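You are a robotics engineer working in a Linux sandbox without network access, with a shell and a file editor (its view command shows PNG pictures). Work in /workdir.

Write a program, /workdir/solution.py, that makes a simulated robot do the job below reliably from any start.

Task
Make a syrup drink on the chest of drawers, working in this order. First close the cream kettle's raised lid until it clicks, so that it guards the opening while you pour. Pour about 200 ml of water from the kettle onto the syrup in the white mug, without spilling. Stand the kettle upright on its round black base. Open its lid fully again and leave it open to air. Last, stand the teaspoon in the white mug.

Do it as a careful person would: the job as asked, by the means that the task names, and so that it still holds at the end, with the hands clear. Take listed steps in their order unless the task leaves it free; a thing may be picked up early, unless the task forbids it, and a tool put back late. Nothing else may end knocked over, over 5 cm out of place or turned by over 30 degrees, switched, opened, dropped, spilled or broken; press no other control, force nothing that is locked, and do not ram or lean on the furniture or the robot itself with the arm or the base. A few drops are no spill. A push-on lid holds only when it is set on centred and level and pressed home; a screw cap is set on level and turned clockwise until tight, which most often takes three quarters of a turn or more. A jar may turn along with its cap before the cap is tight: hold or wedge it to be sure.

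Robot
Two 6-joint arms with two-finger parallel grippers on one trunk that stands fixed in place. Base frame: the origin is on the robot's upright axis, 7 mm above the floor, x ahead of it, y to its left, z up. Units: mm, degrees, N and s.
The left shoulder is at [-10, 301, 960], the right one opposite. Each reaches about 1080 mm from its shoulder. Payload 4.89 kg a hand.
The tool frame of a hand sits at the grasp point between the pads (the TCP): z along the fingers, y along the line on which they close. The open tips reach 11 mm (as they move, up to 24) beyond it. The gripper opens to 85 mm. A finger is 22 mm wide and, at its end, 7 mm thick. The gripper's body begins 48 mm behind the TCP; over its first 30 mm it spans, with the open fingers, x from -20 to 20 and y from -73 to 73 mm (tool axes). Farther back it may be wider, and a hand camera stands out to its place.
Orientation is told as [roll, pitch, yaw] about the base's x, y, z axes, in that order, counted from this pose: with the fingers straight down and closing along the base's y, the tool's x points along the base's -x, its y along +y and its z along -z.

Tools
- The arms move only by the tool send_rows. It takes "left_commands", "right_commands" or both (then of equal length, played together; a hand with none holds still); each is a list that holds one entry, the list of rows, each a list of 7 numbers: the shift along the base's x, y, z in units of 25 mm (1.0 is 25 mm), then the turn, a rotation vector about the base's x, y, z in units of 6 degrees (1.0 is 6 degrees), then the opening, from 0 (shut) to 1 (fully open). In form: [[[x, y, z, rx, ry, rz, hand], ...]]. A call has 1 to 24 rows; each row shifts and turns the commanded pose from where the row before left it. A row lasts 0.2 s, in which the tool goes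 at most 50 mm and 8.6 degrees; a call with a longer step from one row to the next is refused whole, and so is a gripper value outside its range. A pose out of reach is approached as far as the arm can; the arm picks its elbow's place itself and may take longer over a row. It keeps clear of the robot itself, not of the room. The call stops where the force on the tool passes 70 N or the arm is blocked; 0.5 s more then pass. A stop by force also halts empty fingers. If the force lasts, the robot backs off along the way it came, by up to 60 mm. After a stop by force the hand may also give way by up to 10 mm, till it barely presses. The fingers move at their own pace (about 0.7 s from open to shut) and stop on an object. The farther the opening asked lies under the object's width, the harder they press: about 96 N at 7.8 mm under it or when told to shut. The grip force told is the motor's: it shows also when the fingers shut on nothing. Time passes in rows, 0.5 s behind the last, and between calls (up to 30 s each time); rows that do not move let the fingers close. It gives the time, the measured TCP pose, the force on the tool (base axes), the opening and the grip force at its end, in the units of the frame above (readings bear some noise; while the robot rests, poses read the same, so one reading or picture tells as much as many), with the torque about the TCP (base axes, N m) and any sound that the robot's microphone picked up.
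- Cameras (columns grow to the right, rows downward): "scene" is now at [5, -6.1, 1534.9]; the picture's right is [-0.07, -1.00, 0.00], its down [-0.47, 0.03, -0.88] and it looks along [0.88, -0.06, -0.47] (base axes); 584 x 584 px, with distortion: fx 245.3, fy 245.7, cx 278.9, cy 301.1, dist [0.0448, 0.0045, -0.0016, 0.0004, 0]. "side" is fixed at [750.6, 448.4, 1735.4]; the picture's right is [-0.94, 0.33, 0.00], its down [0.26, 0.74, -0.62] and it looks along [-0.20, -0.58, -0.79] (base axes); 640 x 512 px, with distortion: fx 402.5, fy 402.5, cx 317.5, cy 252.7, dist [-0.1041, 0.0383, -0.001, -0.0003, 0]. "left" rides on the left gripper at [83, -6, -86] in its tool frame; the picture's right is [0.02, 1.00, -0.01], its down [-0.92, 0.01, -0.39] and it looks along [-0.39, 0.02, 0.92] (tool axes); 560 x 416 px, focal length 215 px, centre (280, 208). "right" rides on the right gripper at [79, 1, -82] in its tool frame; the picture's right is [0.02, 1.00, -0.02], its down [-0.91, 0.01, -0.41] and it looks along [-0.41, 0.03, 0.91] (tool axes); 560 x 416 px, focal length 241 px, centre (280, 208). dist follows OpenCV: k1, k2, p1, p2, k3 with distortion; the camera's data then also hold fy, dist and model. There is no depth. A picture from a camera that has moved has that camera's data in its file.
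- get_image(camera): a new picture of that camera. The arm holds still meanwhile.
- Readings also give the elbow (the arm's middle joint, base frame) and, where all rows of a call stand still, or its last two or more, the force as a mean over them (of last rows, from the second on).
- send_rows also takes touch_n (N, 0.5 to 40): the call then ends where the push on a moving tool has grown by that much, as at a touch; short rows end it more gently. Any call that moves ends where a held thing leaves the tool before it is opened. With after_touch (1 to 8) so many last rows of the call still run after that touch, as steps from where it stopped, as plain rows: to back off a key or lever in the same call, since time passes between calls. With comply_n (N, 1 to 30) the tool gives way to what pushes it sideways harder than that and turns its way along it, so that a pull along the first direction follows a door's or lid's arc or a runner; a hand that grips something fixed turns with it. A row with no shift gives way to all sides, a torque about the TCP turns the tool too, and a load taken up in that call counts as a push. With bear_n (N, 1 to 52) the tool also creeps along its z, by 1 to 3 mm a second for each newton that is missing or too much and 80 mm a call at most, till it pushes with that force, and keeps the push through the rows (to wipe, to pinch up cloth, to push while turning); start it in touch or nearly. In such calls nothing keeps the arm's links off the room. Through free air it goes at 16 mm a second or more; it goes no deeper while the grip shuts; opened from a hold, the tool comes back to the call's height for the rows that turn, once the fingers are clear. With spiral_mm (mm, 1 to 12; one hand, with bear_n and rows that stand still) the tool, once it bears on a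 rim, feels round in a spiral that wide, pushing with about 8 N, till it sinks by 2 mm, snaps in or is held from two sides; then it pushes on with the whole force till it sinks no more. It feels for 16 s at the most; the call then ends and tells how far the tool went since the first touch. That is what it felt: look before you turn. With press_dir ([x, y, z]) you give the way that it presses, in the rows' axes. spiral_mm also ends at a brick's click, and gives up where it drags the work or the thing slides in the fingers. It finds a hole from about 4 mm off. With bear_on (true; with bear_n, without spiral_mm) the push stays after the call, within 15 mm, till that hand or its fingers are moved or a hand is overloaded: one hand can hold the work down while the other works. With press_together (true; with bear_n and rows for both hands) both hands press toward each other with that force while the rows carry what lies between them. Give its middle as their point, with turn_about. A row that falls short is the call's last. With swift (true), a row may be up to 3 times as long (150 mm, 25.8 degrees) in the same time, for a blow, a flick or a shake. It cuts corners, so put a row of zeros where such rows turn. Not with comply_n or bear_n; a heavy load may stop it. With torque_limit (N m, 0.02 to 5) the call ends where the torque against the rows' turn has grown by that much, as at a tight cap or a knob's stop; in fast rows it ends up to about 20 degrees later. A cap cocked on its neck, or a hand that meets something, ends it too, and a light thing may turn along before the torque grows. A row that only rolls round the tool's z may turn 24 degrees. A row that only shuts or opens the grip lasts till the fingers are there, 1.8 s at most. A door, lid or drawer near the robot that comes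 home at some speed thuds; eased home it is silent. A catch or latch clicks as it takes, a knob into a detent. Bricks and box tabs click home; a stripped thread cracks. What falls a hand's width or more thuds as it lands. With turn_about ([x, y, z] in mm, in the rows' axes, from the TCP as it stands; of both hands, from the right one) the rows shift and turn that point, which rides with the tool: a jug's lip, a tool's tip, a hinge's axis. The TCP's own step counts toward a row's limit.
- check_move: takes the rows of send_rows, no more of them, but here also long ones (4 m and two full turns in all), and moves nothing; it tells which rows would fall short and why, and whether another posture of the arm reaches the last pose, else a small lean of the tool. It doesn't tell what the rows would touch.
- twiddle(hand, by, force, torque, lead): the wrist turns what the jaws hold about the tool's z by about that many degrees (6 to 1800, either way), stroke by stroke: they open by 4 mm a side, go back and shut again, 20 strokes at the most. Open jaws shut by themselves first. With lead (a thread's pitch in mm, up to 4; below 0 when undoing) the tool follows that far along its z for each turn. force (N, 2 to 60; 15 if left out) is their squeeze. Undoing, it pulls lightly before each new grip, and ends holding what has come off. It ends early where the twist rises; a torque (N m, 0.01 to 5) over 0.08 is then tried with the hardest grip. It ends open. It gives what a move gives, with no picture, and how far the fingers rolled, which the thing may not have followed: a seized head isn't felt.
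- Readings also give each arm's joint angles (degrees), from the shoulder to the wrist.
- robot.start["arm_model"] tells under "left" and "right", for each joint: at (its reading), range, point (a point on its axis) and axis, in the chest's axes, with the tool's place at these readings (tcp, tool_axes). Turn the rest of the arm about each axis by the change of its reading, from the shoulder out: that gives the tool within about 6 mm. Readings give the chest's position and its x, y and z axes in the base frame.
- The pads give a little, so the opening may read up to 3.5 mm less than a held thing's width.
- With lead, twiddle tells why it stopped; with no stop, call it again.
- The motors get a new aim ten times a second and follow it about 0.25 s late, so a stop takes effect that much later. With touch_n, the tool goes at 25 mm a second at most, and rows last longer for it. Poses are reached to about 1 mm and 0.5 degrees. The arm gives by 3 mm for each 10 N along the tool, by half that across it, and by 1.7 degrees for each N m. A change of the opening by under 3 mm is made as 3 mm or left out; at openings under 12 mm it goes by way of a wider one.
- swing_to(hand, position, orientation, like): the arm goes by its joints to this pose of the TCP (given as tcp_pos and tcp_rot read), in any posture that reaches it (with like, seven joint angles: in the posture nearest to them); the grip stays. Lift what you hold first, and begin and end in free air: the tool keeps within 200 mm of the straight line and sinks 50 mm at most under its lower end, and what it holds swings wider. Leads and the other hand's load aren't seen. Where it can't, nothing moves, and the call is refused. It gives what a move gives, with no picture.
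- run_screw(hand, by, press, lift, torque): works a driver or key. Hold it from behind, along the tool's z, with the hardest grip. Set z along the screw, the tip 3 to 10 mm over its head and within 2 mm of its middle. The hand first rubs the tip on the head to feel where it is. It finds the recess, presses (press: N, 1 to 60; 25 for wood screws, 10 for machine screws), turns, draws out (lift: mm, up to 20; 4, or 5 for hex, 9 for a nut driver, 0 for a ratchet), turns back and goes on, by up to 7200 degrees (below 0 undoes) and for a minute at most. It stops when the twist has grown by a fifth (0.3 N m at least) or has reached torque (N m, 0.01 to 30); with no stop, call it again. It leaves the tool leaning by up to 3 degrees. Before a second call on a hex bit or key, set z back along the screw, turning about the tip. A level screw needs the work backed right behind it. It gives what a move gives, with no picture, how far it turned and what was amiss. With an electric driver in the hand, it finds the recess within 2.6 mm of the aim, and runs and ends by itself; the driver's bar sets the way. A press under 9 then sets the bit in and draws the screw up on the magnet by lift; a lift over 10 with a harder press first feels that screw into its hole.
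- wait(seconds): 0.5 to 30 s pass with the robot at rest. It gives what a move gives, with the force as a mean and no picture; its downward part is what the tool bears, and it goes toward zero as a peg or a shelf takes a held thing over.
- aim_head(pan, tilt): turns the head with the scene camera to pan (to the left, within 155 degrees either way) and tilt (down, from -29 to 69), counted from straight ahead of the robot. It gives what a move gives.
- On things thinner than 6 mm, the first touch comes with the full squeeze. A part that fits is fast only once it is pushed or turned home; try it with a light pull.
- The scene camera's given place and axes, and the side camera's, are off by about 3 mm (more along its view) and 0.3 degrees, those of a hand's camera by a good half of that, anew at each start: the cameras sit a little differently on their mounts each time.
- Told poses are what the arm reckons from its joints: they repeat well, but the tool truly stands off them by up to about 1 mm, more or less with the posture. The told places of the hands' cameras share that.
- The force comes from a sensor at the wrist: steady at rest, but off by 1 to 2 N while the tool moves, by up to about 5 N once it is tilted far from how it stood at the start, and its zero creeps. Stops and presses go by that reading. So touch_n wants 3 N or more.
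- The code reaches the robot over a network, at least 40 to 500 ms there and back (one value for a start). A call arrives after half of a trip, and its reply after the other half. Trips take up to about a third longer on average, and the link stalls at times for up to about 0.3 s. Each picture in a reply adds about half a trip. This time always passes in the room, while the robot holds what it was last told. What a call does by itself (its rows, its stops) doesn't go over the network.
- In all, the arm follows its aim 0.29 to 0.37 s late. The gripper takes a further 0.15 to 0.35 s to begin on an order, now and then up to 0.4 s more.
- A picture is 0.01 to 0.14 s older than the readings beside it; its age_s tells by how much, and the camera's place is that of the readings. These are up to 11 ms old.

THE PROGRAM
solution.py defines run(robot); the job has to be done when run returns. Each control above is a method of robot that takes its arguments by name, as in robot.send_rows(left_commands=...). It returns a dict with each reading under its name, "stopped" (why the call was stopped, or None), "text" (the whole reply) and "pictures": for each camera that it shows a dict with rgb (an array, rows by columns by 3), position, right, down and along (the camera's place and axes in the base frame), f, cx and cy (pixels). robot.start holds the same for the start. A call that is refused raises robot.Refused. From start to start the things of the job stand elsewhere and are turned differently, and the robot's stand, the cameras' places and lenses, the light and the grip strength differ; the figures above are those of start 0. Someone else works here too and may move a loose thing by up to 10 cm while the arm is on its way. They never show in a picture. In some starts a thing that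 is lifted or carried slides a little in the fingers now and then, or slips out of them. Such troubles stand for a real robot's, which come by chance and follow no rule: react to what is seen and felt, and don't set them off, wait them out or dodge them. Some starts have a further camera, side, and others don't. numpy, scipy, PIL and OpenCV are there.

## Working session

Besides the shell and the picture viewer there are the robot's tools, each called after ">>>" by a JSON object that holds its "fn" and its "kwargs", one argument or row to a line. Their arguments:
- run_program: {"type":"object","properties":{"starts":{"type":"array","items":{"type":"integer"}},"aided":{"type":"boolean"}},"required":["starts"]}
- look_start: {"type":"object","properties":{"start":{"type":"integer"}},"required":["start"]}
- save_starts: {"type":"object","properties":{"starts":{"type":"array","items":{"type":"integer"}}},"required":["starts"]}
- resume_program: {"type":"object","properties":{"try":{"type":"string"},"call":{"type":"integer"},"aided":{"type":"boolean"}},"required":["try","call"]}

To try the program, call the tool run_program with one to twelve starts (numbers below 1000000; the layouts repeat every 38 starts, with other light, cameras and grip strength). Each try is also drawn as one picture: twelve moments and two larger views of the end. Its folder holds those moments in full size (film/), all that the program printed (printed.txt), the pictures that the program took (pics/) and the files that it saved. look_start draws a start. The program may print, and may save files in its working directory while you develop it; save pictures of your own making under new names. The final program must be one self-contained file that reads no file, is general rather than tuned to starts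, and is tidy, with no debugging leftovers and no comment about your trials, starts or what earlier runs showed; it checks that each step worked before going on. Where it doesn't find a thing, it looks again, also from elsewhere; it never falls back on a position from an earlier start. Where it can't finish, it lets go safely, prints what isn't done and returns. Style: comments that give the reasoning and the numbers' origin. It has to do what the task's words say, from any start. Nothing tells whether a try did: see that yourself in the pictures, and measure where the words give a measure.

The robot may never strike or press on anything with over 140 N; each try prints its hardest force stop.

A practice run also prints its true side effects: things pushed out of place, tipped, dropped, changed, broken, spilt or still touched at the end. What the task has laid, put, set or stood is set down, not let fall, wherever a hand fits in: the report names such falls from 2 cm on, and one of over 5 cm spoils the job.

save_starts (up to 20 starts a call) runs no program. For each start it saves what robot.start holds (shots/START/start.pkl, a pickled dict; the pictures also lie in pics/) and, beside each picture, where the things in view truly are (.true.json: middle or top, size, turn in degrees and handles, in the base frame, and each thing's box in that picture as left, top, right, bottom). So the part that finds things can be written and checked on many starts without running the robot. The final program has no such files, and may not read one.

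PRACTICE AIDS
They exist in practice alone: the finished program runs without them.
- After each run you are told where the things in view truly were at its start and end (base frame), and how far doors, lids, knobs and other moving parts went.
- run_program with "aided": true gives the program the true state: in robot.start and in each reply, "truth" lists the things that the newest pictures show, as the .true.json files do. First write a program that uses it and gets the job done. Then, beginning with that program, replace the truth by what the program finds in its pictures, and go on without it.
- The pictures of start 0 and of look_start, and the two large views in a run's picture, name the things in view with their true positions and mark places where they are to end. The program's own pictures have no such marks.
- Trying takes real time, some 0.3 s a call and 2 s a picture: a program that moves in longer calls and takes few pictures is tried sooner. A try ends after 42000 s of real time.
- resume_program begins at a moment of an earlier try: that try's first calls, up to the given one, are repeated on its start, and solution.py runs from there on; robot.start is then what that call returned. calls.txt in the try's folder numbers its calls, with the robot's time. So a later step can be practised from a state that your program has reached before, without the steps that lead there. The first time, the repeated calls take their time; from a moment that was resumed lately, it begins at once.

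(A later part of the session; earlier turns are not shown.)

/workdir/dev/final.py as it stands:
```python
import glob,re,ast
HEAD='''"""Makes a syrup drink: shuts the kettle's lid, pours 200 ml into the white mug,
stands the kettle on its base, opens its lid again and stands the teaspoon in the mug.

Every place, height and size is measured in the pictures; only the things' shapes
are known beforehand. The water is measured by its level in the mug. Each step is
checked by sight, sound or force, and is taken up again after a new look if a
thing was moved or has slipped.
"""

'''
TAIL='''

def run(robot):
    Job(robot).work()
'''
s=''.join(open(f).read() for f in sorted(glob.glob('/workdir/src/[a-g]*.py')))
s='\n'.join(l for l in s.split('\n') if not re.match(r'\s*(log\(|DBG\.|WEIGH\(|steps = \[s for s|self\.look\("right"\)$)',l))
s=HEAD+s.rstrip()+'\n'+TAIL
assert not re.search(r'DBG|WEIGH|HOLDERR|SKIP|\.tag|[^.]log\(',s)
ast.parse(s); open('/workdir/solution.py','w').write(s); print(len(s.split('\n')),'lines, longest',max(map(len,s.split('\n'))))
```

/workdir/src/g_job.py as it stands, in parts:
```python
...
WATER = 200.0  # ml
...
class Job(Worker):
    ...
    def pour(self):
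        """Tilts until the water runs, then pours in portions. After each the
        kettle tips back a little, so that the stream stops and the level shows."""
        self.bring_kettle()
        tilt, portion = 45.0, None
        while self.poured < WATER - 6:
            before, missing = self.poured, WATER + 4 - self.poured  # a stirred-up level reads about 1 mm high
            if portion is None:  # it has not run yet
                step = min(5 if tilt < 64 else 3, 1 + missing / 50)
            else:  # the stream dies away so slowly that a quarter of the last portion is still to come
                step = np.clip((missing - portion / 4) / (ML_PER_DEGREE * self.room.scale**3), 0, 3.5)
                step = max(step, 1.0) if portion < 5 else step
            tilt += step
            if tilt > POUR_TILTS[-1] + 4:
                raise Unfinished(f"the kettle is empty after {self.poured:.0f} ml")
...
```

>>> {"fn": "run_program", "kwargs": {
  "starts": [237,266,275,276,277,278,279,280,281,282,283,284]
}}

```text
start 237: the program ran to its end; ended at 317 s after 261 calls; force stops 0; side effects: none; picture: runs/030_start237/film.png
truly, at the start (base frame, mm): kettle lid middle [794.0, -151.0, 1082.0], turned to 82.0 degrees (shut 0.0, open 82.0); kettle middle [791.0, -129.0, 924.0], turned -85.0 degrees; mug middle [813.0, 117.0, 857.0], turned 131.0 degrees; kettle base middle [789.0, -97.0, 821.0], turned -85.0 degrees; teaspoon middle [797.0, 319.0, 817.0], turned 63.0 degrees
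truly, at the end (base frame, mm): kettle lid middle [795.0, -151.0, 1082.0], turned to 82.0 degrees (shut 0.0, open 82.0); kettle middle [792.0, -129.0, 924.0], turned -84.0 degrees; mug middle [813.0, 117.0, 857.0], turned 131.0 degrees; kettle base middle [789.0, -98.0, 821.0], turned -85.0 degrees; teaspoon middle [833.0, 105.0, 874.0], turned -168.0 degrees
truly, parts that move: kettle lid turns from 0 (shut) to 82 (open) degrees: 82 at the start, -0 to 82 on the way, 82 at the end; kettle switch turns from 0 (shut) to 14 (open) degrees: 0 at the start, 0 to 0 on the way, 0 at the end; top chest drawer slides from 0 (shut) to 343 (open) mm: 0 at the start, 0 to 0 on the way, 0 at the end; second chest drawer slides from 0 (shut) to 343 (open) mm: 0 at the start, 0 to 0 on the way, 0 at the end
Poured 190 ml.
Trouble: the spoon was moved.

start 266: the program ran to its end; ended at 330 s after 245 calls; force stops 0; side effects: none; picture: runs/030_start266/film.png
truly, at the start (base frame, mm): kettle lid middle [755.0, -349.0, 1036.0], turned to 82.0 degrees (shut 0.0, open 82.0); kettle middle [757.0, -328.0, 881.0], turned -97.0 degrees; mug middle [827.0, -72.0, 817.0], turned 98.0 degrees; kettle base middle [760.0, -297.0, 782.0], turned -97.0 degrees; teaspoon middle [830.0, 129.0, 778.0], turned -89.0 degrees
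truly, at the end (base frame, mm): kettle lid middle [755.0, -350.0, 1036.0], turned to 81.9 degrees (shut 0.0, open 82.0); kettle middle [756.0, -329.0, 882.0], turned -95.0 degrees; mug middle [827.0, -72.0, 817.0], turned 98.0 degrees; kettle base middle [760.0, -297.0, 782.0], turned -97.0 degrees; teaspoon middle [837.0, -85.0, 833.0], turned -165.0 degrees
truly, parts that move: kettle lid turns from 0 (shut) to 82 (open) degrees: 82 at the start, -0 to 82 on the way, 81.9 at the end; kettle switch turns from 0 (shut) to 14 (open) degrees: 0 at the start, 0 to 0 on the way, 0 at the end; top chest drawer slides from 0 (shut) to 334 (open) mm: 0 at the start, 0 to 0 on the way, 0 at the end; second chest drawer slides from 0 (shut) to 334 (open) mm: 0 at the start, 0 to 0 on the way, 0 at the end
Poured 187 ml.
Trouble: the left arm was stopped: stopped in row 4 (left hand): the held thing left the tool; the commanded pose is now the measured one.

start 275: the program ran to its end; ended at 270 s after 214 calls; force stops 0; side effects: none; picture: runs/030_start275/film.png
truly, at the start (base frame, mm): kettle lid middle [793.0, -151.0, 1082.0], turned to 82.0 degrees (shut 0.0, open 82.0); kettle middle [791.0, -129.0, 924.0], turned -85.0 degrees; mug middle [813.0, 117.0, 857.0], turned 131.0 degrees; kettle base middle [789.0, -98.0, 821.0], turned -85.0 degrees; teaspoon middle [797.0, 318.0, 817.0], turned 63.0 degrees
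truly, at the end (base frame, mm): kettle lid middle [793.0, -149.0, 1082.0], turned to 81.9 degrees (shut 0.0, open 82.0); kettle middle [791.0, -127.0, 924.0], turned -86.0 degrees; mug middle [813.0, 117.0, 857.0], turned 131.0 degrees; kettle base middle [789.0, -98.0, 821.0], turned -85.0 degrees; teaspoon middle [832.0, 108.0, 874.0], turned -150.0 degrees
truly, parts that move: kettle lid turns from 0 (shut) to 82 (open) degrees: 82 at the start, -0 to 82 on the way, 81.9 at the end; kettle switch turns from 0 (shut) to 14 (open) degrees: 0 at the start, 0 to 0 on the way, 0 at the end; top chest drawer slides from 0 (shut) to 343 (open) mm: 0 at the start, 0 to 0 on the way, 0 at the end; second chest drawer slides from 0 (shut) to 343 (open) mm: 0 at the start, 0 to 0 on the way, 0 at the end
Poured 186 ml.

start 276: the program ran to its end; ended at 389 s after 225 calls; force stops 0; side effects: none; picture: runs/030_start276/film.png
truly, at the start (base frame, mm): kettle lid middle [746.0, -224.0, 1110.0], turned to 82.0 degrees (shut 0.0, open 82.0); kettle middle [745.0, -202.0, 947.0], turned -87.0 degrees; mug middle [672.0, 7.0, 879.0], turned 123.0 degrees; kettle base middle [743.0, -170.0, 842.0], turned -87.0 degrees; teaspoon middle [695.0, 385.0, 838.0], turned 0.0 degrees
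truly, at the end (base frame, mm): kettle lid middle [750.0, -223.0, 1110.0], turned to 81.9 degrees (shut 0.0, open 82.0); kettle middle [747.0, -201.0, 947.0], turned -85.0 degrees; mug middle [672.0, 7.0, 879.0], turned 123.0 degrees; kettle base middle [743.0, -170.0, 842.0], turned -87.0 degrees; teaspoon middle [690.0, -9.0, 896.0], turned 179.0 degrees
truly, parts that move: kettle lid turns from 0 (shut) to 82 (open) degrees: 82 at the start, -0 to 82 on the way, 81.9 at the end; kettle switch turns from 0 (shut) to 14 (open) degrees: 0 at the start, 0 to 0 on the way, 0 at the end; top chest drawer slides from 0 (shut) to 352 (open) mm: 0 at the start, 0 to 0 on the way, 0 at the end; second chest drawer slides from 0 (shut) to 352 (open) mm: 0 at the start, 0 to 0 on the way, 0 at the end
Poured 204 ml.

start 277: the program ran to its end; ended at 473 s after 251 calls; force stops 0; side effects: none; picture: runs/030_start277/film.png
truly, at the start (base frame, mm): kettle lid middle [798.0, -199.0, 1089.0], turned to 82.0 degrees (shut 0.0, open 82.0); kettle middle [795.0, -177.0, 928.0], turned -85.0 degrees; mug middle [778.0, 199.0, 861.0], turned -88.0 degrees; kettle base middle [792.0, -145.0, 824.0], turned -85.0 degrees; teaspoon middle [763.0, 352.0, 820.0], turned 173.0 degrees; kettle switch middle [700.0, -209.0, 851.0], turned to 0.0 degrees (shut 0.0, open 14.0)
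truly, at the end (base frame, mm): kettle lid middle [803.0, -193.0, 1089.0], turned to 81.9 degrees (shut 0.0, open 82.0); kettle middle [799.0, -171.0, 928.0], turned -81.0 degrees; mug middle [778.0, 199.0, 861.0], turned -88.0 degrees; kettle base middle [792.0, -144.0, 824.0], turned -85.0 degrees; teaspoon middle [774.0, 209.0, 878.0], turned 72.0 degrees
truly, parts that move: kettle lid turns from 0 (shut) to 82 (open) degrees: 82 at the start, -0 to 82 on the way, 81.9 at the end; kettle switch turns from 0 (shut) to 14 (open) degrees: 0 at the start, 0 to 0 on the way, 0 at the end; top chest drawer slides from 0 (shut) to 348 (open) mm: 0 at the start, 0 to 0 on the way, 0 at the end; second chest drawer slides from 0 (shut) to 348 (open) mm: 0 at the start, 0 to 0 on the way, 0 at the end
Poured 191 ml.

start 278: the program ran to its end; ended at 415 s after 240 calls; force stops 0; side effects: none; picture: runs/030_start278/film.png
truly, at the start (base frame, mm): kettle lid middle [767.0, -195.0, 1056.0], turned to 82.0 degrees (shut 0.0, open 82.0); kettle middle [766.0, -173.0, 901.0], turned -88.0 degrees; mug middle [779.0, 40.0, 836.0], turned 14.0 degrees; kettle base middle [764.0, -143.0, 800.0], turned -88.0 degrees; teaspoon middle [784.0, 294.0, 796.0], turned 104.0 degrees; kettle switch middle [672.0, -201.0, 826.0], turned to 0.0 degrees (shut 0.0, open 14.0); tumbler middle [624.0, 151.0, 834.0], turned -96.0 degrees
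truly, at the end (base frame, mm): kettle lid middle [766.0, -192.0, 1056.0], turned to 81.9 degrees (shut 0.0, open 82.0); kettle middle [764.0, -170.0, 901.0], turned -86.0 degrees; mug middle [779.0, 40.0, 836.0], turned 14.0 degrees; kettle base middle [764.0, -142.0, 800.0], turned -88.0 degrees; teaspoon middle [765.0, 28.0, 852.0], turned 103.0 degrees
truly, parts that move: kettle lid turns from 0 (shut) to 82 (open) degrees: 82 at the start, -0 to 82 on the way, 81.9 at the end; kettle switch turns from 0 (shut) to 14 (open) degrees: 0 at the start, 0 to 0 on the way, 0 at the end; top chest drawer slides from 0 (shut) to 336 (open) mm: 0 at the start, 0 to 0 on the way, 0 at the end; second chest drawer slides from 0 (shut) to 336 (open) mm: 0 at the start, 0 to 0 on the way, 0 at the end
Poured 191 ml.

start 279: the program ran to its end; ended at 308 s after 236 calls; force stops 0; side effects: none; picture: runs/030_start279/film.png
truly, at the start (base frame, mm): kettle lid middle [721.0, -333.0, 1072.0], turned to 82.0 degrees (shut 0.0, open 82.0); kettle middle [722.0, -311.0, 914.0], turned -94.0 degrees; mug middle [695.0, -99.0, 847.0], turned -127.0 degrees; kettle base middle [724.0, -280.0, 811.0], turned -94.0 degrees; teaspoon middle [756.0, 160.0, 807.0], turned 102.0 degrees; kettle switch middle [624.0, -329.0, 838.0], turned to 0.0 degrees (shut 0.0, open 14.0)
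truly, at the end (base frame, mm): kettle lid middle [722.0, -332.0, 1072.0], turned to 81.9 degrees (shut 0.0, open 82.0); kettle middle [723.0, -310.0, 914.0], turned -93.0 degrees; mug middle [695.0, -99.0, 847.0], turned -127.0 degrees; kettle base middle [723.0, -280.0, 811.0], turned -94.0 degrees; teaspoon middle [714.0, -85.0, 864.0], turned -179.0 degrees
truly, parts that move: kettle lid turns from 0 (shut) to 82 (open) degrees: 82 at the start, -0 to 82 on the way, 81.9 at the end; kettle switch turns from 0 (shut) to 14 (open) degrees: 0 at the start, 0 to 0 on the way, 0 at the end; top chest drawer slides from 0 (shut) to 343 (open) mm: 0 at the start, 0 to 0 on the way, 0 at the end; second chest drawer slides from 0 (shut) to 343 (open) mm: 0 at the start, 0 to 0 on the way, 0 at the end
Poured 196 ml.

start 280: the program ran to its end; ended at 426 s after 298 calls; force stops 0; side effects: none; picture: runs/030_start280/film.png
truly, at the start (base frame, mm): kettle lid middle [792.0, -190.0, 1055.0], turned to 82.0 degrees (shut 0.0, open 82.0); kettle middle [791.0, -169.0, 901.0], turned -88.0 degrees; mug middle [743.0, 47.0, 836.0], turned -23.0 degrees; kettle base middle [789.0, -138.0, 800.0], turned -88.0 degrees; teaspoon middle [787.0, 323.0, 796.0], turned -121.0 degrees
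truly, at the end (base frame, mm): kettle lid middle [790.0, -186.0, 1056.0], turned to 81.9 degrees (shut 0.0, open 82.0); kettle middle [788.0, -164.0, 901.0], turned -88.0 degrees; mug middle [743.0, 47.0, 836.0], turned -23.0 degrees; kettle base middle [789.0, -138.0, 800.0], turned -88.0 degrees; teaspoon middle [749.0, 56.0, 857.0], turned 178.0 degrees
truly, parts that move: kettle lid turns from 0 (shut) to 82 (open) degrees: 82 at the start, -0 to 82 on the way, 81.9 at the end; kettle switch turns from 0 (shut) to 14 (open) degrees: 0 at the start, 0 to 0 on the way, 0 at the end; top chest drawer slides from 0 (shut) to 336 (open) mm: 0 at the start, 0 to 0 on the way, 0 at the end; second chest drawer slides from 0 (shut) to 336 (open) mm: 0 at the start, 0 to 0 on the way, 0 at the end
Poured 189 ml.
Trouble: the spoon was moved.
Trouble: the left arm was stopped: stopped in row 5 (left hand): the held thing left the tool; the commanded pose is now the measured one.
Trouble: the spoon was moved.

start 281: the program ran to its end; ended at 348 s after 251 calls; force stops 0; side effects: none; picture: runs/030_start281/film.png
truly, at the start (base frame, mm): kettle lid middle [759.0, -300.0, 1070.0], turned to 82.0 degrees (shut 0.0, open 82.0); kettle middle [759.0, -278.0, 912.0], turned -92.0 degrees; mug middle [737.0, -22.0, 845.0], turned 148.0 degrees; kettle base middle [760.0, -247.0, 809.0], turned -92.0 degrees; teaspoon middle [648.0, 291.0, 805.0], turned 5.0 degrees
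truly, at the end (base frame, mm): kettle lid middle [758.0, -301.0, 1070.0], turned to 82.0 degrees (shut 0.0, open 82.0); kettle middle [758.0, -279.0, 912.0], turned -91.0 degrees; mug middle [737.0, -22.0, 845.0], turned 148.0 degrees; kettle base middle [760.0, -247.0, 809.0], turned -92.0 degrees; teaspoon middle [760.0, -29.0, 862.0], turned -163.0 degrees
truly, parts that move: kettle lid turns from 0 (shut) to 82 (open) degrees: 82 at the start, -0 to 82 on the way, 82 at the end; kettle switch turns from 0 (shut) to 14 (open) degrees: 0 at the start, 0 to 0 on the way, 0 at the end; top chest drawer slides from 0 (shut) to 343 (open) mm: 0 at the start, 0 to 0 on the way, 0 at the end; second chest drawer slides from 0 (shut) to 343 (open) mm: 0 at the start, 0 to 0 on the way, 0 at the end
Poured 192 ml.
Trouble: the spoon was moved.

start 282: the program ran to its end; ended at 385 s after 240 calls; force stops 0; side effects: none; picture: runs/030_start282/film.png
truly, at the start (base frame, mm): kettle lid middle [772.0, -183.0, 1043.0], turned to 82.0 degrees (shut 0.0, open 82.0); kettle middle [771.0, -161.0, 888.0], turned -89.0 degrees; mug middle [715.0, 41.0, 823.0], turned 175.0 degrees; kettle base middle [770.0, -130.0, 787.0], turned -89.0 degrees; teaspoon middle [735.0, 362.0, 783.0], turned 72.0 degrees
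truly, at the end (base frame, mm): kettle lid middle [770.0, -182.0, 1043.0], turned to 81.9 degrees (shut 0.0, open 82.0); kettle middle [769.0, -161.0, 888.0], turned -89.0 degrees; mug middle [715.0, 41.0, 823.0], turned 175.0 degrees; kettle base middle [770.0, -130.0, 787.0], turned -89.0 degrees; teaspoon middle [741.0, 38.0, 839.0], turned 164.0 degrees
truly, parts that move: kettle lid turns from 0 (shut) to 82 (open) degrees: 82 at the start, -0 to 82 on the way, 81.9 at the end; kettle switch turns from 0 (shut) to 14 (open) degrees: 0 at the start, 0 to 0 on the way, 0 at the end; top chest drawer slides from 0 (shut) to 336 (open) mm: 0 at the start, 0 to 0 on the way, 0 at the end; second chest drawer slides from 0 (shut) to 336 (open) mm: 0 at the start, 0 to 0 on the way, 0 at the end
Poured 191 ml.
Trouble: the spoon was moved.

start 283: the program ran to its end; ended at 341 s after 209 calls; force stops 0; side effects: none; picture: runs/030_start283/film.png
truly, at the start (base frame, mm): kettle lid middle [766.0, -230.0, 1044.0], turned to 82.0 degrees (shut 0.0, open 82.0); kettle middle [765.0, -209.0, 890.0], turned -90.0 degrees; mug middle [784.0, 14.0, 826.0], turned -10.0 degrees; kettle base middle [765.0, -178.0, 791.0], turned -90.0 degrees; teaspoon middle [648.0, 338.0, 787.0], turned -92.0 degrees
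truly, at the end (base frame, mm): kettle lid middle [767.0, -229.0, 1044.0], turned to 82.0 degrees (shut 0.0, open 82.0); kettle middle [766.0, -207.0, 890.0], turned -89.0 degrees; mug middle [784.0, 14.0, 826.0], turned -10.0 degrees; kettle base middle [765.0, -178.0, 791.0], turned -90.0 degrees; teaspoon middle [775.0, 21.0, 842.0], turned -152.0 degrees
truly, parts that move: kettle lid turns from 0 (shut) to 82 (open) degrees: 82 at the start, -0 to 82 on the way, 82 at the end; kettle switch turns from 0 (shut) to 14 (open) degrees: 0 at the start, 0 to 0 on the way, 0 at the end; top chest drawer slides from 0 (shut) to 333 (open) mm: 0 at the start, 0 to 0 on the way, 0 at the end
Poured 200 ml.

start 284: the program ran to its end; ended at 324 s after 216 calls; force stops 0; side effects: none; picture: runs/030_start284/film.png
truly, at the start (base frame, mm): kettle lid middle [790.0, -140.0, 1082.0], turned to 82.0 degrees (shut 0.0, open 82.0); kettle middle [787.0, -118.0, 920.0], turned -84.0 degrees; mug middle [759.0, 120.0, 853.0], turned -67.0 degrees; kettle base middle [784.0, -86.0, 816.0], turned -84.0 degrees; teaspoon middle [800.0, 325.0, 812.0], turned -11.0 degrees; tumbler middle [615.0, 267.0, 851.0], turned -51.0 degrees
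truly, at the end (base frame, mm): kettle lid middle [793.0, -145.0, 1082.0], turned to 82.0 degrees (shut 0.0, open 82.0); kettle middle [789.0, -123.0, 921.0], turned -81.0 degrees; mug middle [759.0, 120.0, 853.0], turned -67.0 degrees; kettle base middle [783.0, -86.0, 816.0], turned -84.0 degrees; teaspoon middle [749.0, 128.0, 870.0], turned 60.0 degrees
truly, parts that move: kettle lid turns from 0 (shut) to 82 (open) degrees: 82 at the start, -0 to 82 on the way, 82 at the end; kettle switch turns from 0 (shut) to 14 (open) degrees: 0 at the start, 0 to 0 on the way, 0 at the end; top chest drawer slides from 0 (shut) to 349 (open) mm: 0 at the start, 0 to 0 on the way, 0 at the end; second chest drawer slides from 0 (shut) to 349 (open) mm: 0 at the start, 0 to 0 on the way, 0 at the end
Poured 196 ml.
```

```bash
cd /workdir; for d in 030_start237 030_start266 030_start280 030_start281 030_start282 026_start269 026_start270 026_start286; do echo "=== $d"; awk '/^== stand_spoon/{f=1} /^== clear/{f=0} f' runs/$d/log.txt | awk '!/^  #/ || /held thing|stopped in row . / || / g [0-9]\.. /' | cut -c1-100 | head -24; done
```

```text
=== 030_start237
== stand_spoon
grip [-31.2   0.   25.9] [0.24, 0.0, -0.97] -1 17
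spoon 0.77 [ 1.4  0.3 -0.1] [ 0.  -0.   0.7]
spoon 0.16 [-0.4  4.3 -0.1] [-0.   0.  -6.2]
== stand_spoon
grip [-42.2   0.   25.7] [0.62, 0.0, -0.79] -1 19
spoon 0.89 [2.3 0.8 0.5] [ 0. -0.  1.]
spoon 0.86 [0.6 0.2 0.4] [ 0.  -0.   0.1]
  #242 277.1 l [802.3, 337.3, 834.7] F [-0.12, 1.03, 1.23] g 8.4 30
  #243 278.6 l [795.9, 323.3, 864.6] F [-0.4, 0.8, 0.1] g 8.4 30
eye (20, 0.36)
  #245 290.1 l [763.9, 172.2, 999.1] F [-0.8, 0.9, 0.0] g 8.4 30
  #246 294.0 l [839.3, 108.2, 1032.5] F [-0.3, 0.5, -0.2] g 8.4 29
mug (0.92, [-2.4, -1.1, 0.0]) (0.9, [-1.7, -1.3, 0.0])
  #250 298.8 l [823.9, 104.5, 941.6] F [-0.3, 0.8, 0.1] g 8.4 30
mug (0.9, [-2.9, -1.5, 0.0]) (0.89, [-2.0, -1.4, 0.0])
  #254 303.2 l [824.2, 104.4, 927.8] F [0.2, 0.5, 0.8] g 8.4 30 stopped in row 15 (left hand): the f
in mug 0.67780167
=== 030_start266
== stand_spoon
grip [12.1  0.  24.4] [0.03, 0.0, -1.0] -1 9
spoon 0.75 [-0.9 -1.8  0.2] [ 0.  -0.  -1.1]
spoon 0.8 [-0.  -1.2  0.5] [ 0.   0.  -0.2]
  #208 259.4 l [828.4, 118.9, 795.1] F [-0.06, -0.02, 0.54] g 5.6 78
  #209 260.9 l [828.3, 118.9, 830.0] F [0.5, -0.1, -0.7] g 0.0 65 stopped in row 4 (left hand): the 
== stand_spoon
grip [-30.2   0.   25.9] [0.24, 0.0, -0.97] -1 7
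spoon 0.8 [-0.7 -3.7 -0. ] [-0.  -0.  -0.1]
spoon 0.75 [-0.  -0.1  0.4] [ 0.  -0.   0.1]
  #227 292.2 l [825.4, 161.3, 796.5] F [-0.26, 0.47, 0.02] g 8.0 80
  #228 293.8 l [825.3, 167.5, 830.8] F [-0.2, 0.1, -0.9] g 8.0 80
eye (20, 0.67)
  #230 304.5 l [838.7, -82.5, 978.8] F [0.2, 0.3, -0.1] g 7.6 81
mug (0.89, [1.9, -3.5, 0.0]) (0.86, [-0.1, -2.8, -0.0])
  #234 309.8 l [823.5, -86.0, 889.7] F [0.0, 0.3, 0.4] g 7.6 80
mug (0.79, [2.1, -4.3, 0.0]) (0.72, [-1.0, -3.4, 0.0])
  #238 314.6 l [823.7, -86.2, 876.6] F [0.5, -0.1, 1.4] g 7.6 80 stopped in row 15 (left hand): the 
in mug 0.8011426
=== 030_start280
== stand_spoon
grip [ 6.3  0.  26. ] [-0.56, 0.0, -0.83] 1 21
spoon 0.86 [ 0.8 -4.4 -0.1] [-0.   0.  -0.7]
spoon 0.05 [-1.5 -1.4  0. ] [-0.   0.  -0.4]
== stand_spoon
grip [ 6.3  0.  26. ] [-0.56, 0.0, -0.83] 1 9
spoon 0.82 [-0.7 -5.7 -0.1] [ 0.  -0.  -2.2]
spoon 0.8 [-0.8 -1.7 -0.3] [ 0.   0.  -0.1]
  #224 267.6 l [826.0, 266.5, 815.7] F [-0.22, -0.25, 0.9] g 6.2 72
  #225 269.2 l [816.7, 256.8, 846.2] F [0.2, -0.4, 0.0] g 6.2 72
lay [729.2 362.4 789.4] 0
  #226 275.6 l [774.8, 312.0, 851.3] F [0.2, 0.3, 0.5] g 6.2 71
  #227 278.9 l [735.8, 362.3, 855.1] F [-0.1, 0.3, 1.5] g 5.9 72
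  #228 280.4 l [735.6, 362.5, 822.7] F [-0.1, 0.7, 1.9] g 5.9 71
  #229 283.0 l [735.5, 362.4, 816.0] F [-0.4, 1.0, 1.8] g 5.9 71 stopped in row 10 (left hand): the 
  #230 283.9 l [735.5, 362.4, 816.0] F [-0.5, 1.1, 2.1] g 5.9 71
grip [-30.3   0.   25.9] [0.24, 0.0, -0.97] -1 64
spoon 0.77 [-0.5 -3.5 -0.3] [ 0. -0. -0.]
spoon 0.82 [-0.  -0.7 -0.3] [ 0.  -0.   0.1]
  #246 314.6 l [699.0, 358.8, 815.4] F [-0.17, 0.29, 1.03] g 8.2 74
  #247 316.1 l [693.3, 358.6, 850.0] F [0.0, -0.5, 0.3] g 8.2 73
eye (26, 0.49)
  #249 324.6 l [696.5, 339.6, 919.7] F [-0.4, -0.2, 1.1] g 0.0 59 stopped in row 5 (left hand): the 
== stand_spoon
=== 030_start281
== stand_spoon
grip [-31.1   0.   25.9] [0.24, 0.0, -0.97] 1 44
spoon 0.86 [ 1.8 -0.7  0.3] [-0.  -0.  -0.8]
spoon 0.05 [1.  0.1 0. ] [-0.  0. -0.]
== stand_spoon
grip [ 6.3  0.  26. ] [-0.56, 0.0, -0.83] -1 -2
spoon 0.52 [-3.7  0.9  0.1] [-0.  -0.  -0.3]
spoon 0.61 [-3.  -0.4  0.2] [-0.   0.   0.6]
  #210 253.1 l [673.1, 197.9, 824.4] F [-0.8, 0.87, 0.05] g 6.7 78
  #211 254.6 l [686.4, 202.6, 855.5] F [-1.2, 1.7, -0.5] g 6.7 78
lay [774.6 261.7 797.6] -60
  #212 263.7 l [648.6, 223.4, 895.4] F [-0.6, 0.9, -0.5] g 6.7 78
  #213 268.2 l [714.1, 243.3, 876.2] F [-1.8, 0.6, -0.1] g 6.7 78
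  #214 272.7 l [778.0, 256.8, 863.1] F [-1.6, 0.0, 0.5] g 6.7 78
  #215 274.2 l [778.0, 256.3, 830.5] F [-0.2, 0.8, 0.7] g 6.7 78
  #216 276.7 l [778.0, 256.4, 824.4] F [-0.8, 1.0, 1.3] g 6.7 78 stopped in row 9 (left hand): the f
  #217 277.6 l [778.0, 256.5, 824.4] F [-1.0, 1.0, 1.5] g 6.7 78
grip [-31.1   0.   25.9] [0.24, 0.0, -0.97] -1 79
spoon 0.77 [-0.2  3.3 -0. ] [-0.  -0.  -1.1]
spoon 0.75 [-0.2  0.7 -0.3] [-0. -0.  0.]
  #232 308.1 l [762.9, 284.5, 824.4] F [-0.45, -0.48, -0.04] g 8.1 79
  #233 309.7 l [760.2, 290.0, 858.7] F [-0.5, -0.7, -1.6] g 8.1 79
eye (22, 0.56)
  #235 319.3 l [762.7, 117.5, 1009.2] F [0.3, -0.9, -1.2] g 8.1 78
=== 030_start282
== stand_spoon
grip [-30.3   0.   25.9] [0.24, 0.0, -0.97] -1 11
spoon 0.84 [ 0.1 -0.2  0.1] [ 0.  -0.   0.6]
spoon 0.16 [ 3.5 -0.   0. ] [-0.   0.   2.5]
== stand_spoon
grip [12.1  0.  24.4] [0.03, 0.0, -1.0] -1 19
spoon 0.77 [-0.2 -1.1  0. ] [ 0.  -0.   1.2]
spoon 0.8 [0.1 0.  0.1] [ 0.  -0.  -0.1]
  #199 292.1 l [732.2, 320.9, 800.5] F [-0.79, -0.03, 0.64] g 5.7 36
  #200 293.8 l [731.6, 319.8, 835.7] F [-0.8, 0.1, -0.4] g 5.7 36
lay [761.1 173.2 776.7] 30
  #201 298.7 l [771.4, 179.5, 840.3] F [-0.6, 0.0, -0.3] g 5.7 36
  #202 300.4 l [771.3, 179.6, 807.8] F [-0.6, 0.0, -0.2] g 5.7 36
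  #203 303.5 l [771.7, 179.1, 800.2] F [-0.5, 0.1, 1.0] g 5.7 35 stopped in row 12 (left hand): the 
  #204 304.6 l [771.7, 179.1, 800.2] F [-0.5, 0.0, 0.3] g 5.7 36
grip [-30.3   0.   25.9] [0.24, 0.0, -0.97] -1 5
spoon 0.86 [-0.6 -0.6  0.2] [ 0.  -0.   0.7]
spoon 0.89 [-0.3 -0.   0.1] [ 0.  -0.   0.1]
  #221 341.0 l [734.5, 158.8, 801.7] F [-0.88, -0.01, 1.06] g 8.0 38
  #222 342.8 l [729.3, 155.9, 836.3] F [-0.8, 0.6, -0.4] g 8.0 38
eye (29, 0.46)
  #224 353.5 l [734.9, 48.6, 985.5] F [-1.2, 0.3, -0.5] g 8.0 38
  #225 357.8 l [744.4, 36.9, 984.0] F [-0.6, 0.2, -0.9] g 8.0 38
mug (0.87, [-1.6, -2.4, 0.0]) (0.9, [-1.1, -0.8, 0.0])
=== 026_start269
== stand_spoon
grip [-31.    0.   25.9] [0.24, 0.0, -0.97] -1 12
spoon 0.82 [ 0.   1.1 -0.3] [-0.  -0.  -1.1]
spoon 0.02 [-2.6  5.8  0.2] [0. 0. 0.]
== stand_spoon
grip [-41.9   0.   25.7] [0.62, 0.0, -0.79] -1 10
spoon 0.84 [ 0.3  0.4 -0.2] [ 0.   0.  -0.9]
spoon 0.84 [ 0.   0.4 -0.2] [-0.   0.  -0.2]
  #215 349.8 l [691.9, 389.9, 834.5] F [0.82, 0.82, 1.14] g 7.9 81
  #216 351.7 l [684.6, 403.7, 864.7] F [0.6, 0.5, -0.1] g 7.9 82
eye (40, 0.35)
  #218 365.2 l [647.3, 353.6, 1050.7] F [0.1, 0.7, 0.2] g 7.9 82
  #219 371.2 l [603.9, 297.5, 1031.9] F [-0.7, 0.7, 1.1] g 7.9 82
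mug (0.89, [-1.2, -1.5, 0.0]) (0.91, [-0.5, -1.0, 0.0])
  #223 377.8 l [611.6, 311.3, 940.2] F [-0.9, 0.7, 1.0] g 7.9 82
mug (0.91, [-1.1, -1.3, 0.0]) (0.88, [-0.4, -0.6, 0.0])
  #227 383.6 l [611.8, 311.0, 925.9] F [-0.6, 0.3, 0.5] g 7.9 82
in mug 0.38499075
=== 026_start270
== stand_spoon
grip [-6.1  0.  24.4] [0.03, 0.0, -1.0] -1 41
spoon 0.82 [-2.   0.1 -0.5] [0.  0.  0.9]
spoon 0.82 [-0.4 -0.1 -0.6] [ 0.   0.  -0.2]
  #207 319.9 l [875.4, 324.5, 833.9] F [-0.79, -0.33, 1.38] g 7.2 70
  #208 321.8 l [876.5, 324.6, 869.2] F [-1.0, -0.2, -0.3] g 7.2 70
lay [756.1 270.4 811.7] -30
  #209 328.4 l [813.3, 298.5, 872.8] F [-0.8, -0.3, 0.4] g 7.2 69
  #210 332.3 l [750.1, 272.9, 876.3] F [-0.5, 0.0, 0.2] g 7.2 70
  #211 334.2 l [750.1, 272.8, 843.5] F [-1.0, -0.3, 0.6] g 7.2 70
  #212 337.9 l [750.3, 272.9, 833.9] F [-0.9, -0.1, 2.1] g 7.2 70 stopped in row 14 (left hand): the
  #213 339.2 l [750.3, 272.9, 833.9] F [-1.0, -0.4, 0.9] g 7.2 70
grip [-37.2   0.   26.4] [0.44, 0.0, -0.9] -1 115
spoon 0.89 [-3.3  2.1 -0.6] [ 0.   0.  -0.5]
spoon 0.84 [-0.5  0.1 -0.6] [-0.  -0.  -0.2]
  #230 378.4 l [724.0, 288.2, 835.8] F [-1.36, 0.5, 0.41] g 8.5 71
  #231 380.3 l [714.7, 293.3, 868.3] F [-1.4, 0.1, -1.2] g 0.0 53 stopped in row 4 (left hand): the 
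== stand_spoon
grip [-37.2   0.   26.4] [0.44, 0.0, -0.9] -1 121
spoon 0.86 [-4.   2.1 -0.6] [ 0.   0.  -0.9]
spoon 0.89 [-0.5  0.2 -0.6] [-0.  -0.  -0.2]
  #251 422.2 l [710.2, 296.7, 836.7] F [-1.39, 0.56, -0.52] g 8.5 70
  #252 424.1 l [701.1, 301.6, 868.5] F [-1.1, 0.4, -1.8] g 8.5 71
eye (22, 0.36)
=== 026_start286
== stand_spoon
grip [-31.1   0.   25.9] [0.24, 0.0, -0.97] 1 36
spoon 0.84 [-0.9  1.3  0.3] [-0.  -0.   0.1]
spoon 0.2 [1.6 1.4 0.2] [-0.  -0.  -1.5]
== stand_spoon
grip [-42.1   0.   25.7] [0.62, 0.0, -0.79] -1 29
spoon 0.84 [-0.9  5.1 -0.1] [0.  0.  0.4]
spoon 0.82 [-0.2  0.7 -0.1] [-0.   0.  -0.2]
  #262 324.4 l [690.7, 65.1, 831.7] F [0.26, 0.98, 2.11] g 8.5 65
  #263 326.0 l [675.5, 67.6, 861.6] F [0.8, 1.4, 0.9] g 8.5 65
eye (23, 0.38)
  #265 336.7 l [672.7, 97.4, 1049.4] F [1.0, 0.0, 0.9] g 8.5 64
  #266 340.7 l [758.9, 128.2, 1027.4] F [1.9, -0.8, 1.9] g 7.9 65
mug (0.9, [-3.1, -1.6, 0.0]) (0.92, [-2.6, 1.7, 0.0])
  #270 345.7 l [755.6, 143.9, 936.4] F [1.9, -0.4, 2.4] g 7.9 65
mug (0.88, [-3.2, -1.9, 0.0]) (0.91, [-2.3, 2.2, 0.0])
  #274 350.0 l [755.9, 143.8, 923.9] F [1.9, -0.5, 2.6] g 7.9 65 stopped in row 15 (left hand): the 
in mug 0.3681464
```

View /workdir/runs/030_start280/film.png

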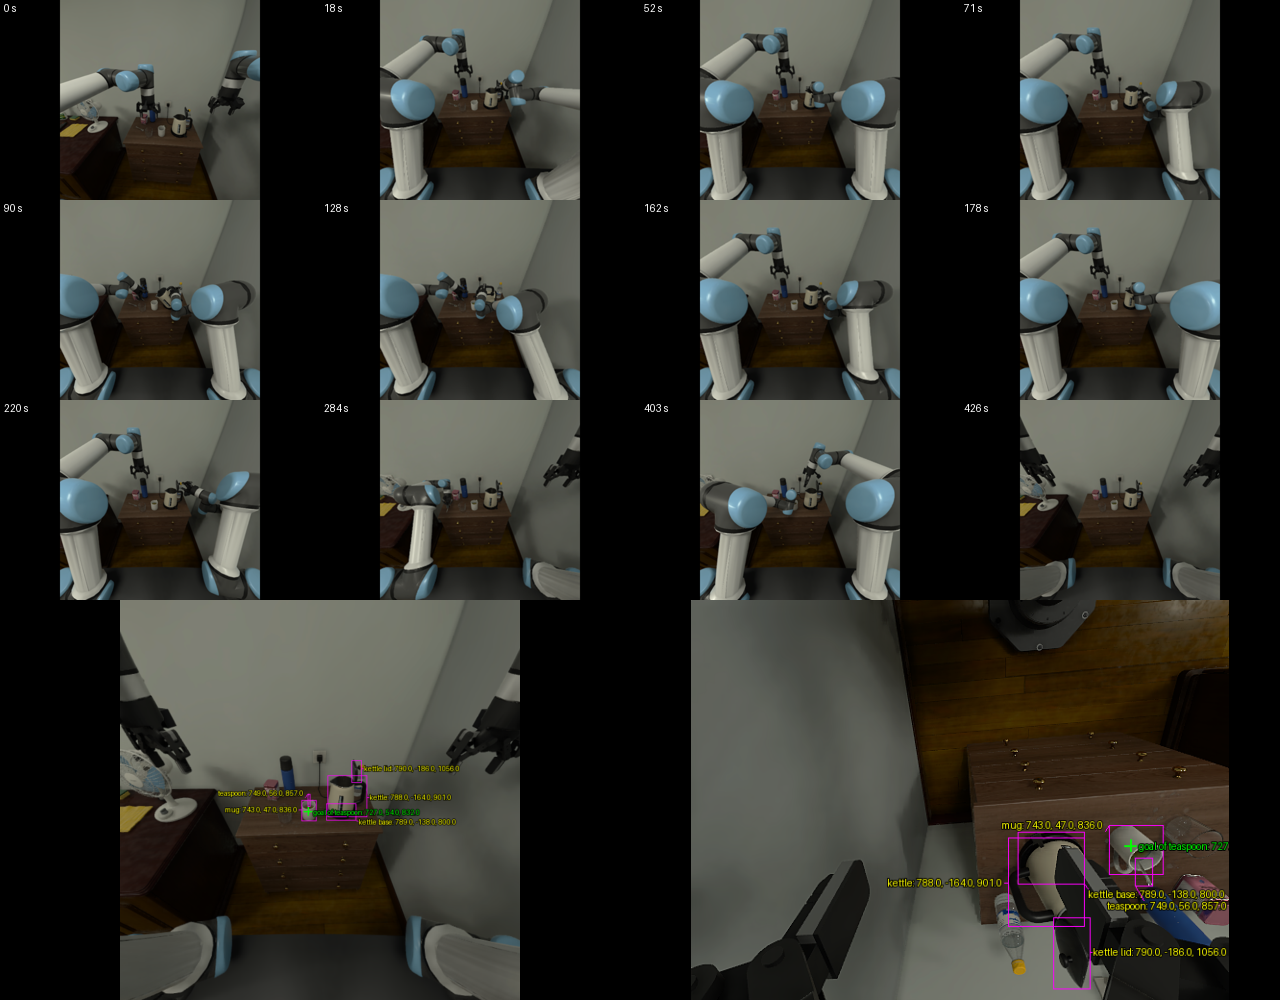

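```bash
cd /workdir && for d in runs/030_* runs/026_*; do echo "${d#runs/}: $(grep '^WEIGH' $d/log.txt | awk '{w[NR]=$2} END{printf "%.0f", (w[1]-w[NR])/0.00981}') ml; pull $(grep '^pull' $d/log.txt | awk 'BEGIN{m=0}{if($2>m)m=$2}END{print m}') $(grep '^slid' $d/log.txt) | $(grep '^poured' $d/log.txt | awk '{printf "%s ", $2}')"; done
```

```text
030_start237: 156 ml; pull 37.8 slid 5.6 | 0 27 121 185 194 200 190 
030_start266: 214 ml; pull 23.2 slid 2.5 | 0 20 99 183 195 187 
030_start275: 180 ml; pull 6.2 slid 0.8 | 0 42 116 194 186 
030_start276: 174 ml; pull 27.3 slid 5.3 | 0 45 136 179 202 204 
030_start277: 172 ml; pull 33.8 slid 5.4 | 0 43 144 184 199 191 
030_start278: 218 ml; pull 21.6 slid 2.9 | 0 49 135 171 197 191 
030_start279: 218 ml; pull 12.1 slid 1.5 | 0 48 138 192 202 196 
030_start280: 214 ml; pull 18.2 slid 1.9 | 0 26 111 186 191 196 189 
030_start281: 177 ml; pull 18.5 slid 2.8 | 0 73 172 183 199 192 
030_start282: 198 ml; pull 9.4 slid 0.8 | 0 51 141 190 195 191 
030_start283: 235 ml; pull 7.2 slid 1.2 | 0 86 155 189 203 200 
030_start284: 161 ml; pull 8.6 slid 0.1 | 0 53 146 200 196 
026_start237: 234 ml; pull 37.6  | 0 9 75 155 185 202 197 
026_start248: 158 ml; pull 22.9  | 0 42 106 182 214 210 
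026_start266: 223 ml; pull 23.4  | 0 74 175 187 202 197 
026_start267: 189 ml; pull 16.0  | 0 56 149 193 199 194 
026_start268: 188 ml; pull 15.9  | 0 81 174 190 196 190 
026_start269: 277 ml; pull 9.8  | 0 29 121 165 191 206 199 
026_start270: 178 ml; pull 19.5  | 0 85 183 194 202 199 
026_start271: 206 ml; pull 15.6  | 0 33 129 180 194 204 198 
026_start272: 172 ml; pull 11.3  | 0 38 114 191 200 191 
026_start273: 206 ml; pull 38.4  | 0 60 147 192 200 195 
026_start274: 548 ml; pull 10.7  | 0 24 102 161 196 193 
026_start286: 204 ml; pull 33.7  | 0 46 140 177 191 204 199 
```

```bash
cd /workdir && python3 - <<'E'
s=open('src/g_job.py').read()
def rep(a,b):
    global s
    assert a in s, a; s=s.replace(a,b)
rep("while self.poured < WATER - 6:","while self.poured < WATER - 2:")
rep("WATER + 4 - self.poured  # a stirred-up level reads about 1 mm high","WATER + 7 - self.poured  # a stirred-up level reads up to 2 mm high")
open('src/g_job.py','w').write(s)
E
python3 dev/final.py && (python3 -m pyflakes solution.py 2>&1 | head); sed -n 1,170p solution.py
```

```text
1739 lines, longest 124
python3.13: No module named pyflakes
"""Makes a syrup drink: shuts the kettle's lid, pours 200 ml into the white mug,
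stands the kettle on its base, opens its lid again and stands the teaspoon in the mug.

Every place, height and size is measured in the pictures; only the things' shapes
are known beforehand. The water is measured by its level in the mug. Each step is
checked by sight, sound or force, and is taken up again after a new look if a
thing was moved or has slipped.
"""

import copy
import functools
import itertools

import cv2
import numpy as np
from scipy import ndimage
from scipy.spatial.transform import Rotation

# ---------------------------------------------------------------------------
# Geometry. Lengths are in mm and angles in degrees; a pose is a 4 x 4 matrix.
# ---------------------------------------------------------------------------

X, Y, Z = np.eye(3)


class Unfinished(Exception):
    """A step cannot be done or did not work."""


class Disturbed(Unfinished):
    """A thing was moved or slipped: the step can be taken up again after a new look."""


def unit(v):
    v = np.asarray(v, float)
    return v / (np.linalg.norm(v, axis=-1, keepdims=True) + 1e-12)


def heading(angle):
    """Level unit vector(s) at this angle from the x axis."""
    a = np.radians(angle)
    return np.stack([np.cos(a), np.sin(a), np.zeros_like(a)], -1)


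def bearing(v):
    return float(np.degrees(np.arctan2(v[1], v[0])))


def shift(v):
    pose = np.eye(4)
    pose[:3, 3] = v
    return pose


def turn(rotvec, about=(0, 0, 0)):
    """Turn by a rotation vector about a point."""
    pose = np.eye(4)
    pose[:3, :3] = Rotation.from_rotvec(rotvec, degrees=True).as_matrix()
    pose[:3, 3] = about - pose[:3, :3] @ about
    return pose


def apply(pose, points):
    return np.asarray(points, float) @ pose[:3, :3].T + pose[:3, 3]


def difference(a, b):
    """Shift and rotation vector that lead from pose a to pose b."""
    rotvec = Rotation.from_matrix(b[:3, :3] @ a[:3, :3].T).as_rotvec(degrees=True)
    return b[:3, 3] - a[:3, 3], rotvec


def between(a, b, share):
    move, rotvec = difference(a, b)
    return shift(move * share) @ turn(rotvec * share, a[:3, 3]) @ a


def length(poses):
    return np.linalg.norm(np.diff([pose[:3, 3] for pose in poses], axis=0), axis=1).sum()


def tool_pose(place, yaw=0, dip=90, point=(0, 0, 0)):
    """Tool pose that puts `point` (tool axes) at `place`. The fingers point
    towards `yaw`, `dip` under the level; the camera is below or behind them."""
    down = np.diag([-1.0, 1, -1, 1])
    return shift(place) @ turn(Z * yaw) @ turn(Y * (dip - 90)) @ down @ shift(-np.asarray(point, float))


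def backed(pose, distance):
    """The tool pose drawn back along its fingers."""
    return pose @ shift(-Z * distance)


# ---------------------------------------------------------------------------
# The arms. Link lengths and ranges are those of robot.start["arm_model"]; only
# the starting posture (elbow up, wrist not flipped) is used.
# ---------------------------------------------------------------------------

HANDS = ("left", "right")
SIDE = {"left": -1, "right": 1}
OTHER = {"left": "right", "right": "left"}
UPPER_ARM, FOREARM, WRIST_OFFSET, WRIST_LINK, TOOL_LENGTH = 425.0, 392.2, 134.0, 100.0, 242.0
FULL_OPENING = 85.0
CAP = 20 * heading(np.arange(0, 360, 60)) + 41 * Z
# Narrower than the true ranges, to keep off the stops, the stretched elbow and
# the wrist's singular posture.
JOINT_RANGE = np.array([[-120, 120], [-60, 90], [14, 158], [-50, 266], [18, 162], [-172, 172]])


def shoulder(hand):
    return np.array([60.0, -420.0 * SIDE[hand], 960.0])


def joints_for(hand, pose):
    """Joint angles that reach a tool pose, or None if it is out of range."""
    side, along = SIDE[hand], pose[:3, 2]
    wrist = pose[:3, 3] - TOOL_LENGTH * along - shoulder(hand)
    radius = np.hypot(*wrist[:2])
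    if radius < 1.5 * WRIST_OFFSET:
        return None
    azimuth = np.arctan2(wrist[1], wrist[0]) - side * np.arcsin(WRIST_OFFSET / radius)
    ahead = heading(np.degrees(azimuth))
    across = np.cross(Z, ahead)
    link = unit(np.cross(along, across))
    out, up = (wrist - WRIST_LINK * link) @ ahead, wrist[2] - WRIST_LINK * link[2]
    elbow = np.arccos(np.clip((out**2 + up**2 - UPPER_ARM**2 - FOREARM**2) / (2 * UPPER_ARM * FOREARM), -1, 1))
    lift = np.arctan2(out, up) - np.arctan2(FOREARM * np.sin(elbow), UPPER_ARM + FOREARM * np.cos(elbow))
    roll = np.arctan2(np.cross(pose[:3, 0], link) @ along, -link @ pose[:3, 0])
    joints = np.degrees([side * azimuth, lift, elbow, lift + elbow + np.arctan2(link[2], link @ ahead),
                         np.arccos(np.clip(side * along @ across, -1, 1)), side * roll])
    return joints if np.all((joints > JOINT_RANGE[:, 0]) & (joints < JOINT_RANGE[:, 1])) else None


def arm_chain(hand, joints):
    """Tool pose and the arm's centre line, from the upper arm to the wrist."""
    side = SIDE[hand]
    _, lift, elbow, pitch, swing, roll = np.radians(joints)
    ahead = heading(side * joints[0])
    inward = side * np.cross(Z, ahead)
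    knee = shoulder(hand) + UPPER_ARM * (np.sin(lift) * ahead + np.cos(lift) * Z)
    cuff = knee + FOREARM * (np.sin(lift + elbow) * ahead + np.cos(lift + elbow) * Z)
    pitch -= lift + elbow
    link = np.cos(pitch) * ahead + np.sin(pitch) * Z
    wrist = cuff + WRIST_OFFSET * inward + WRIST_LINK * link
    along = np.cos(swing) * inward + np.sin(swing) * (np.sin(pitch) * ahead - np.cos(pitch) * Z)
    first = -np.cos(roll) * link - side * np.sin(roll) * np.cross(along, link)
    pose = shift(wrist + TOOL_LENGTH * along)
    pose[:3, :3] = np.c_[first, np.cross(along, first), along]
    return pose, [knee + WRIST_OFFSET * inward, knee, cuff, cuff + WRIST_OFFSET * inward, wrist]


def arm_balls(hand, joints, opening):
    """Balls (x, y, z, radius) that cover an arm. The gripper's outline is the
    one given for the robot; housings and camera are sized from pictures."""
    pose, chain = arm_chain(hand, joints)
    half = opening / 2
    knuckle = 64 + 0.22 * half
    corners = [(11, half + 8, z) for z in (23, 5, -13)] + [(14, half + 25, -22)]
    corners += [(20, y, z) for y in (knuckle / 3, knuckle) for z in (-48, -78)]
    tool = [(sx * x, sy * y, z, 0) for x, y, z in corners for sx in (-1, 1) for sy in (-1, 1)]
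    inside = [(half + 4, z, 4) for z in (19, 7, -5)] + [(half + 12, -25, 12), (knuckle - 19, -62, 19), (18, -64, 20)]
    tool += [(0, sy * y, z, radius) for y, z, radius in inside for sy in (-1, 1)]
    tool += [(0, 0, z, 42) for z in (-110, -145, -180, -215, -258)]
    tool += [(86, 0, -96, 29), (55, 0, -112, 18)]  # the camera and its bracket
    tool = np.array(tool, float)
    tool[:, :3] = apply(pose, tool[:, :3])
    links = [np.c_[np.linspace(a, b, count), np.linspace(*radii, count)] for a, b, count, radii
             in zip(chain, chain[1:], (3, 10, 5, 4), ((65, 65), (55, 44), (48, 48), (48, 46)))]
    # The wrist's three housings end in flat caps, 65 mm past the bends of the centre line.
    for before, bend, after in zip(chain[1:], chain[2:], chain[3:] + [pose[:3, 3]]):
```

```bash
cd /workdir && sed -n 262,352p solution.py
```

```text
# Pictures. A thing is first searched for by trying its pattern at many places,
# then measured by fitting its outline to the edges in all views at once.
# ---------------------------------------------------------------------------

CAMERAS = ("left", "right", "scene")
# The stated errors of each camera's place (mm) and axes (degrees).
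CAMERA_DOUBT = np.repeat([[1.7, 0.17], [1.7, 0.17], [3.5, 0.3]], 3, axis=1)
# Weights of red, green and blue that make a thing stand out from the brown wood.
LIGHT, STEEL, SYRUP = (0.3, 0.4, 0.3), (-0.85, 0.2, 0.9), (0.5, 0.5, -1)
BLUE, PINK, YELLOW = (-1.2, 0, 1.2), (2.2, -4, 2.0), (1.0, 1.3, -2.0)


def hidden(points, eye, balls):
    """Whether a ball lies on the line of sight to each point."""
    covered = np.zeros(points.shape[:-1], bool)
    rays, distance = unit(points - eye), np.linalg.norm(points - eye, axis=-1)
    for ball in balls:
        centre = ball[:3] - eye
        along = rays @ centre
        covered |= (along > 0) & (along < distance) & (centre @ centre - along**2 < ball[3]**2)
    return covered


class View:
    """A picture with its camera and what of the robot stands in its way:
    balls, and for a hand's camera the pose and opening of its own gripper."""

    def __init__(self, camera, picture, balls, tool=None, opening=0.0):
        self.camera, self.balls, self.tool, self.opening = camera, balls, tool, opening
        self.eye = np.array(picture["position"], float)
        self.axes = np.array([picture["right"], picture["down"], picture["along"]], float)
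        self.focal = np.array([picture["f"], picture.get("fy", picture["f"])])
        self.centre = np.array([picture["cx"], picture["cy"]]) - 0.5  # as array indices
        self.lens = picture.get("dist", np.zeros(5))
        # Differences of logarithms depend neither on the light nor on the colour
        # cast. The 8 grey levels added keep the grain in black things small.
        self.tone = np.log(cv2.GaussianBlur(np.asarray(picture["rgb"], np.float32), (0, 0), 0.6) + 8)
        self.light = self.channel(LIGHT)

    def channel(self, weights):
        return self.tone @ np.float32(weights)

    def pixel_size(self, points):
        return np.linalg.norm(points - self.eye, axis=-1) / self.focal[0]

    def project(self, points):
        local = (points - self.eye) @ self.axes.T
        x, y = np.moveaxis(local[..., :2] / np.maximum(local[..., 2:], 1.0), -1, 0)
        k1, k2, p1, p2, k3 = self.lens
        r = np.minimum(x * x + y * y, 4.0)
        gain = 1 + r * (k1 + r * (k2 + r * k3)) + 2 * p1 * y + 2 * p2 * x
        return np.stack([x * gain + p2 * r, y * gain + p1 * r], -1) * self.focal + self.centre

    def sees(self, points):
        pixels = self.project(points)
        seen = np.all((pixels > 2) & (pixels < np.array(self.light.shape[::-1]) - 3), axis=-1)
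        if self.tool is not None:
            # Where the line of sight crosses the near and the far face of the fingers.
            eye, points_here = (apply(np.linalg.inv(self.tool), p) for p in (self.eye, points))
            rays = (points_here - eye) / np.maximum(eye[0] - points_here[..., :1], 1e-3)
            for face in (14, -14):
                _, y, z = np.moveaxis(eye + rays * (eye[0] - face), -1, 0)
                outside = np.abs(y) - self.opening / 2
                seen &= (z > 26) | ((z > -42) & (outside < -2)) | (outside > 12 + np.maximum(0, -5 - z) * 2.5)
        return seen & ~hidden(points, self.eye, self.balls)

    def sample(self, image, points):
        """The image's values at a table (rows by columns) of points."""
        pixels = np.clip(self.project(points), -1e4, 1e4).astype(np.float32)
        blocks = np.array_split(pixels, len(pixels) // 30000 + 1)  # OpenCV's size limit
        return np.concatenate([cv2.remap(image, block, None, cv2.INTER_LINEAR, borderMode=cv2.BORDER_REPLICATE)
                               for block in blocks])

    def pattern(self, image, places, spots):
        """The image's values at spots (towards the camera, sideways, up) round each place."""
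        towards = unit((self.eye - places) * (1, 1, 0))
        axes = np.stack([towards, np.cross(Z, towards), np.broadcast_to(Z, towards.shape)], axis=1)
        return self.sample(image, places[:, None] + spots @ axes)

    def edges(self, points, brighter, reach, colour=LIGHT):
        """How far off each point the nearest strong step towards `brighter` lies, and its contrast."""
        size = self.pixel_size(points)[:, None]
        share = np.linspace(-1, 1, 41)
        reach = np.maximum(reach, 2.5 * size)
        half = np.maximum(0.8 * size, reach / 20)
        image = np.exp(self.channel(colour))
        dark, bright = (self.sample(image, points[:, None] + (reach * share + side)[..., None] * brighter[:, None])
                        for side in (-half, half))
        best = np.argmax((bright - dark) * (1 - 0.4 * share**2), axis=1)
        contrast = np.log(bright / dark)[np.arange(len(points)), best]
        return reach[:, 0] * share[best], np.where(np.abs(share[best]) < 1, contrast, 0)
```

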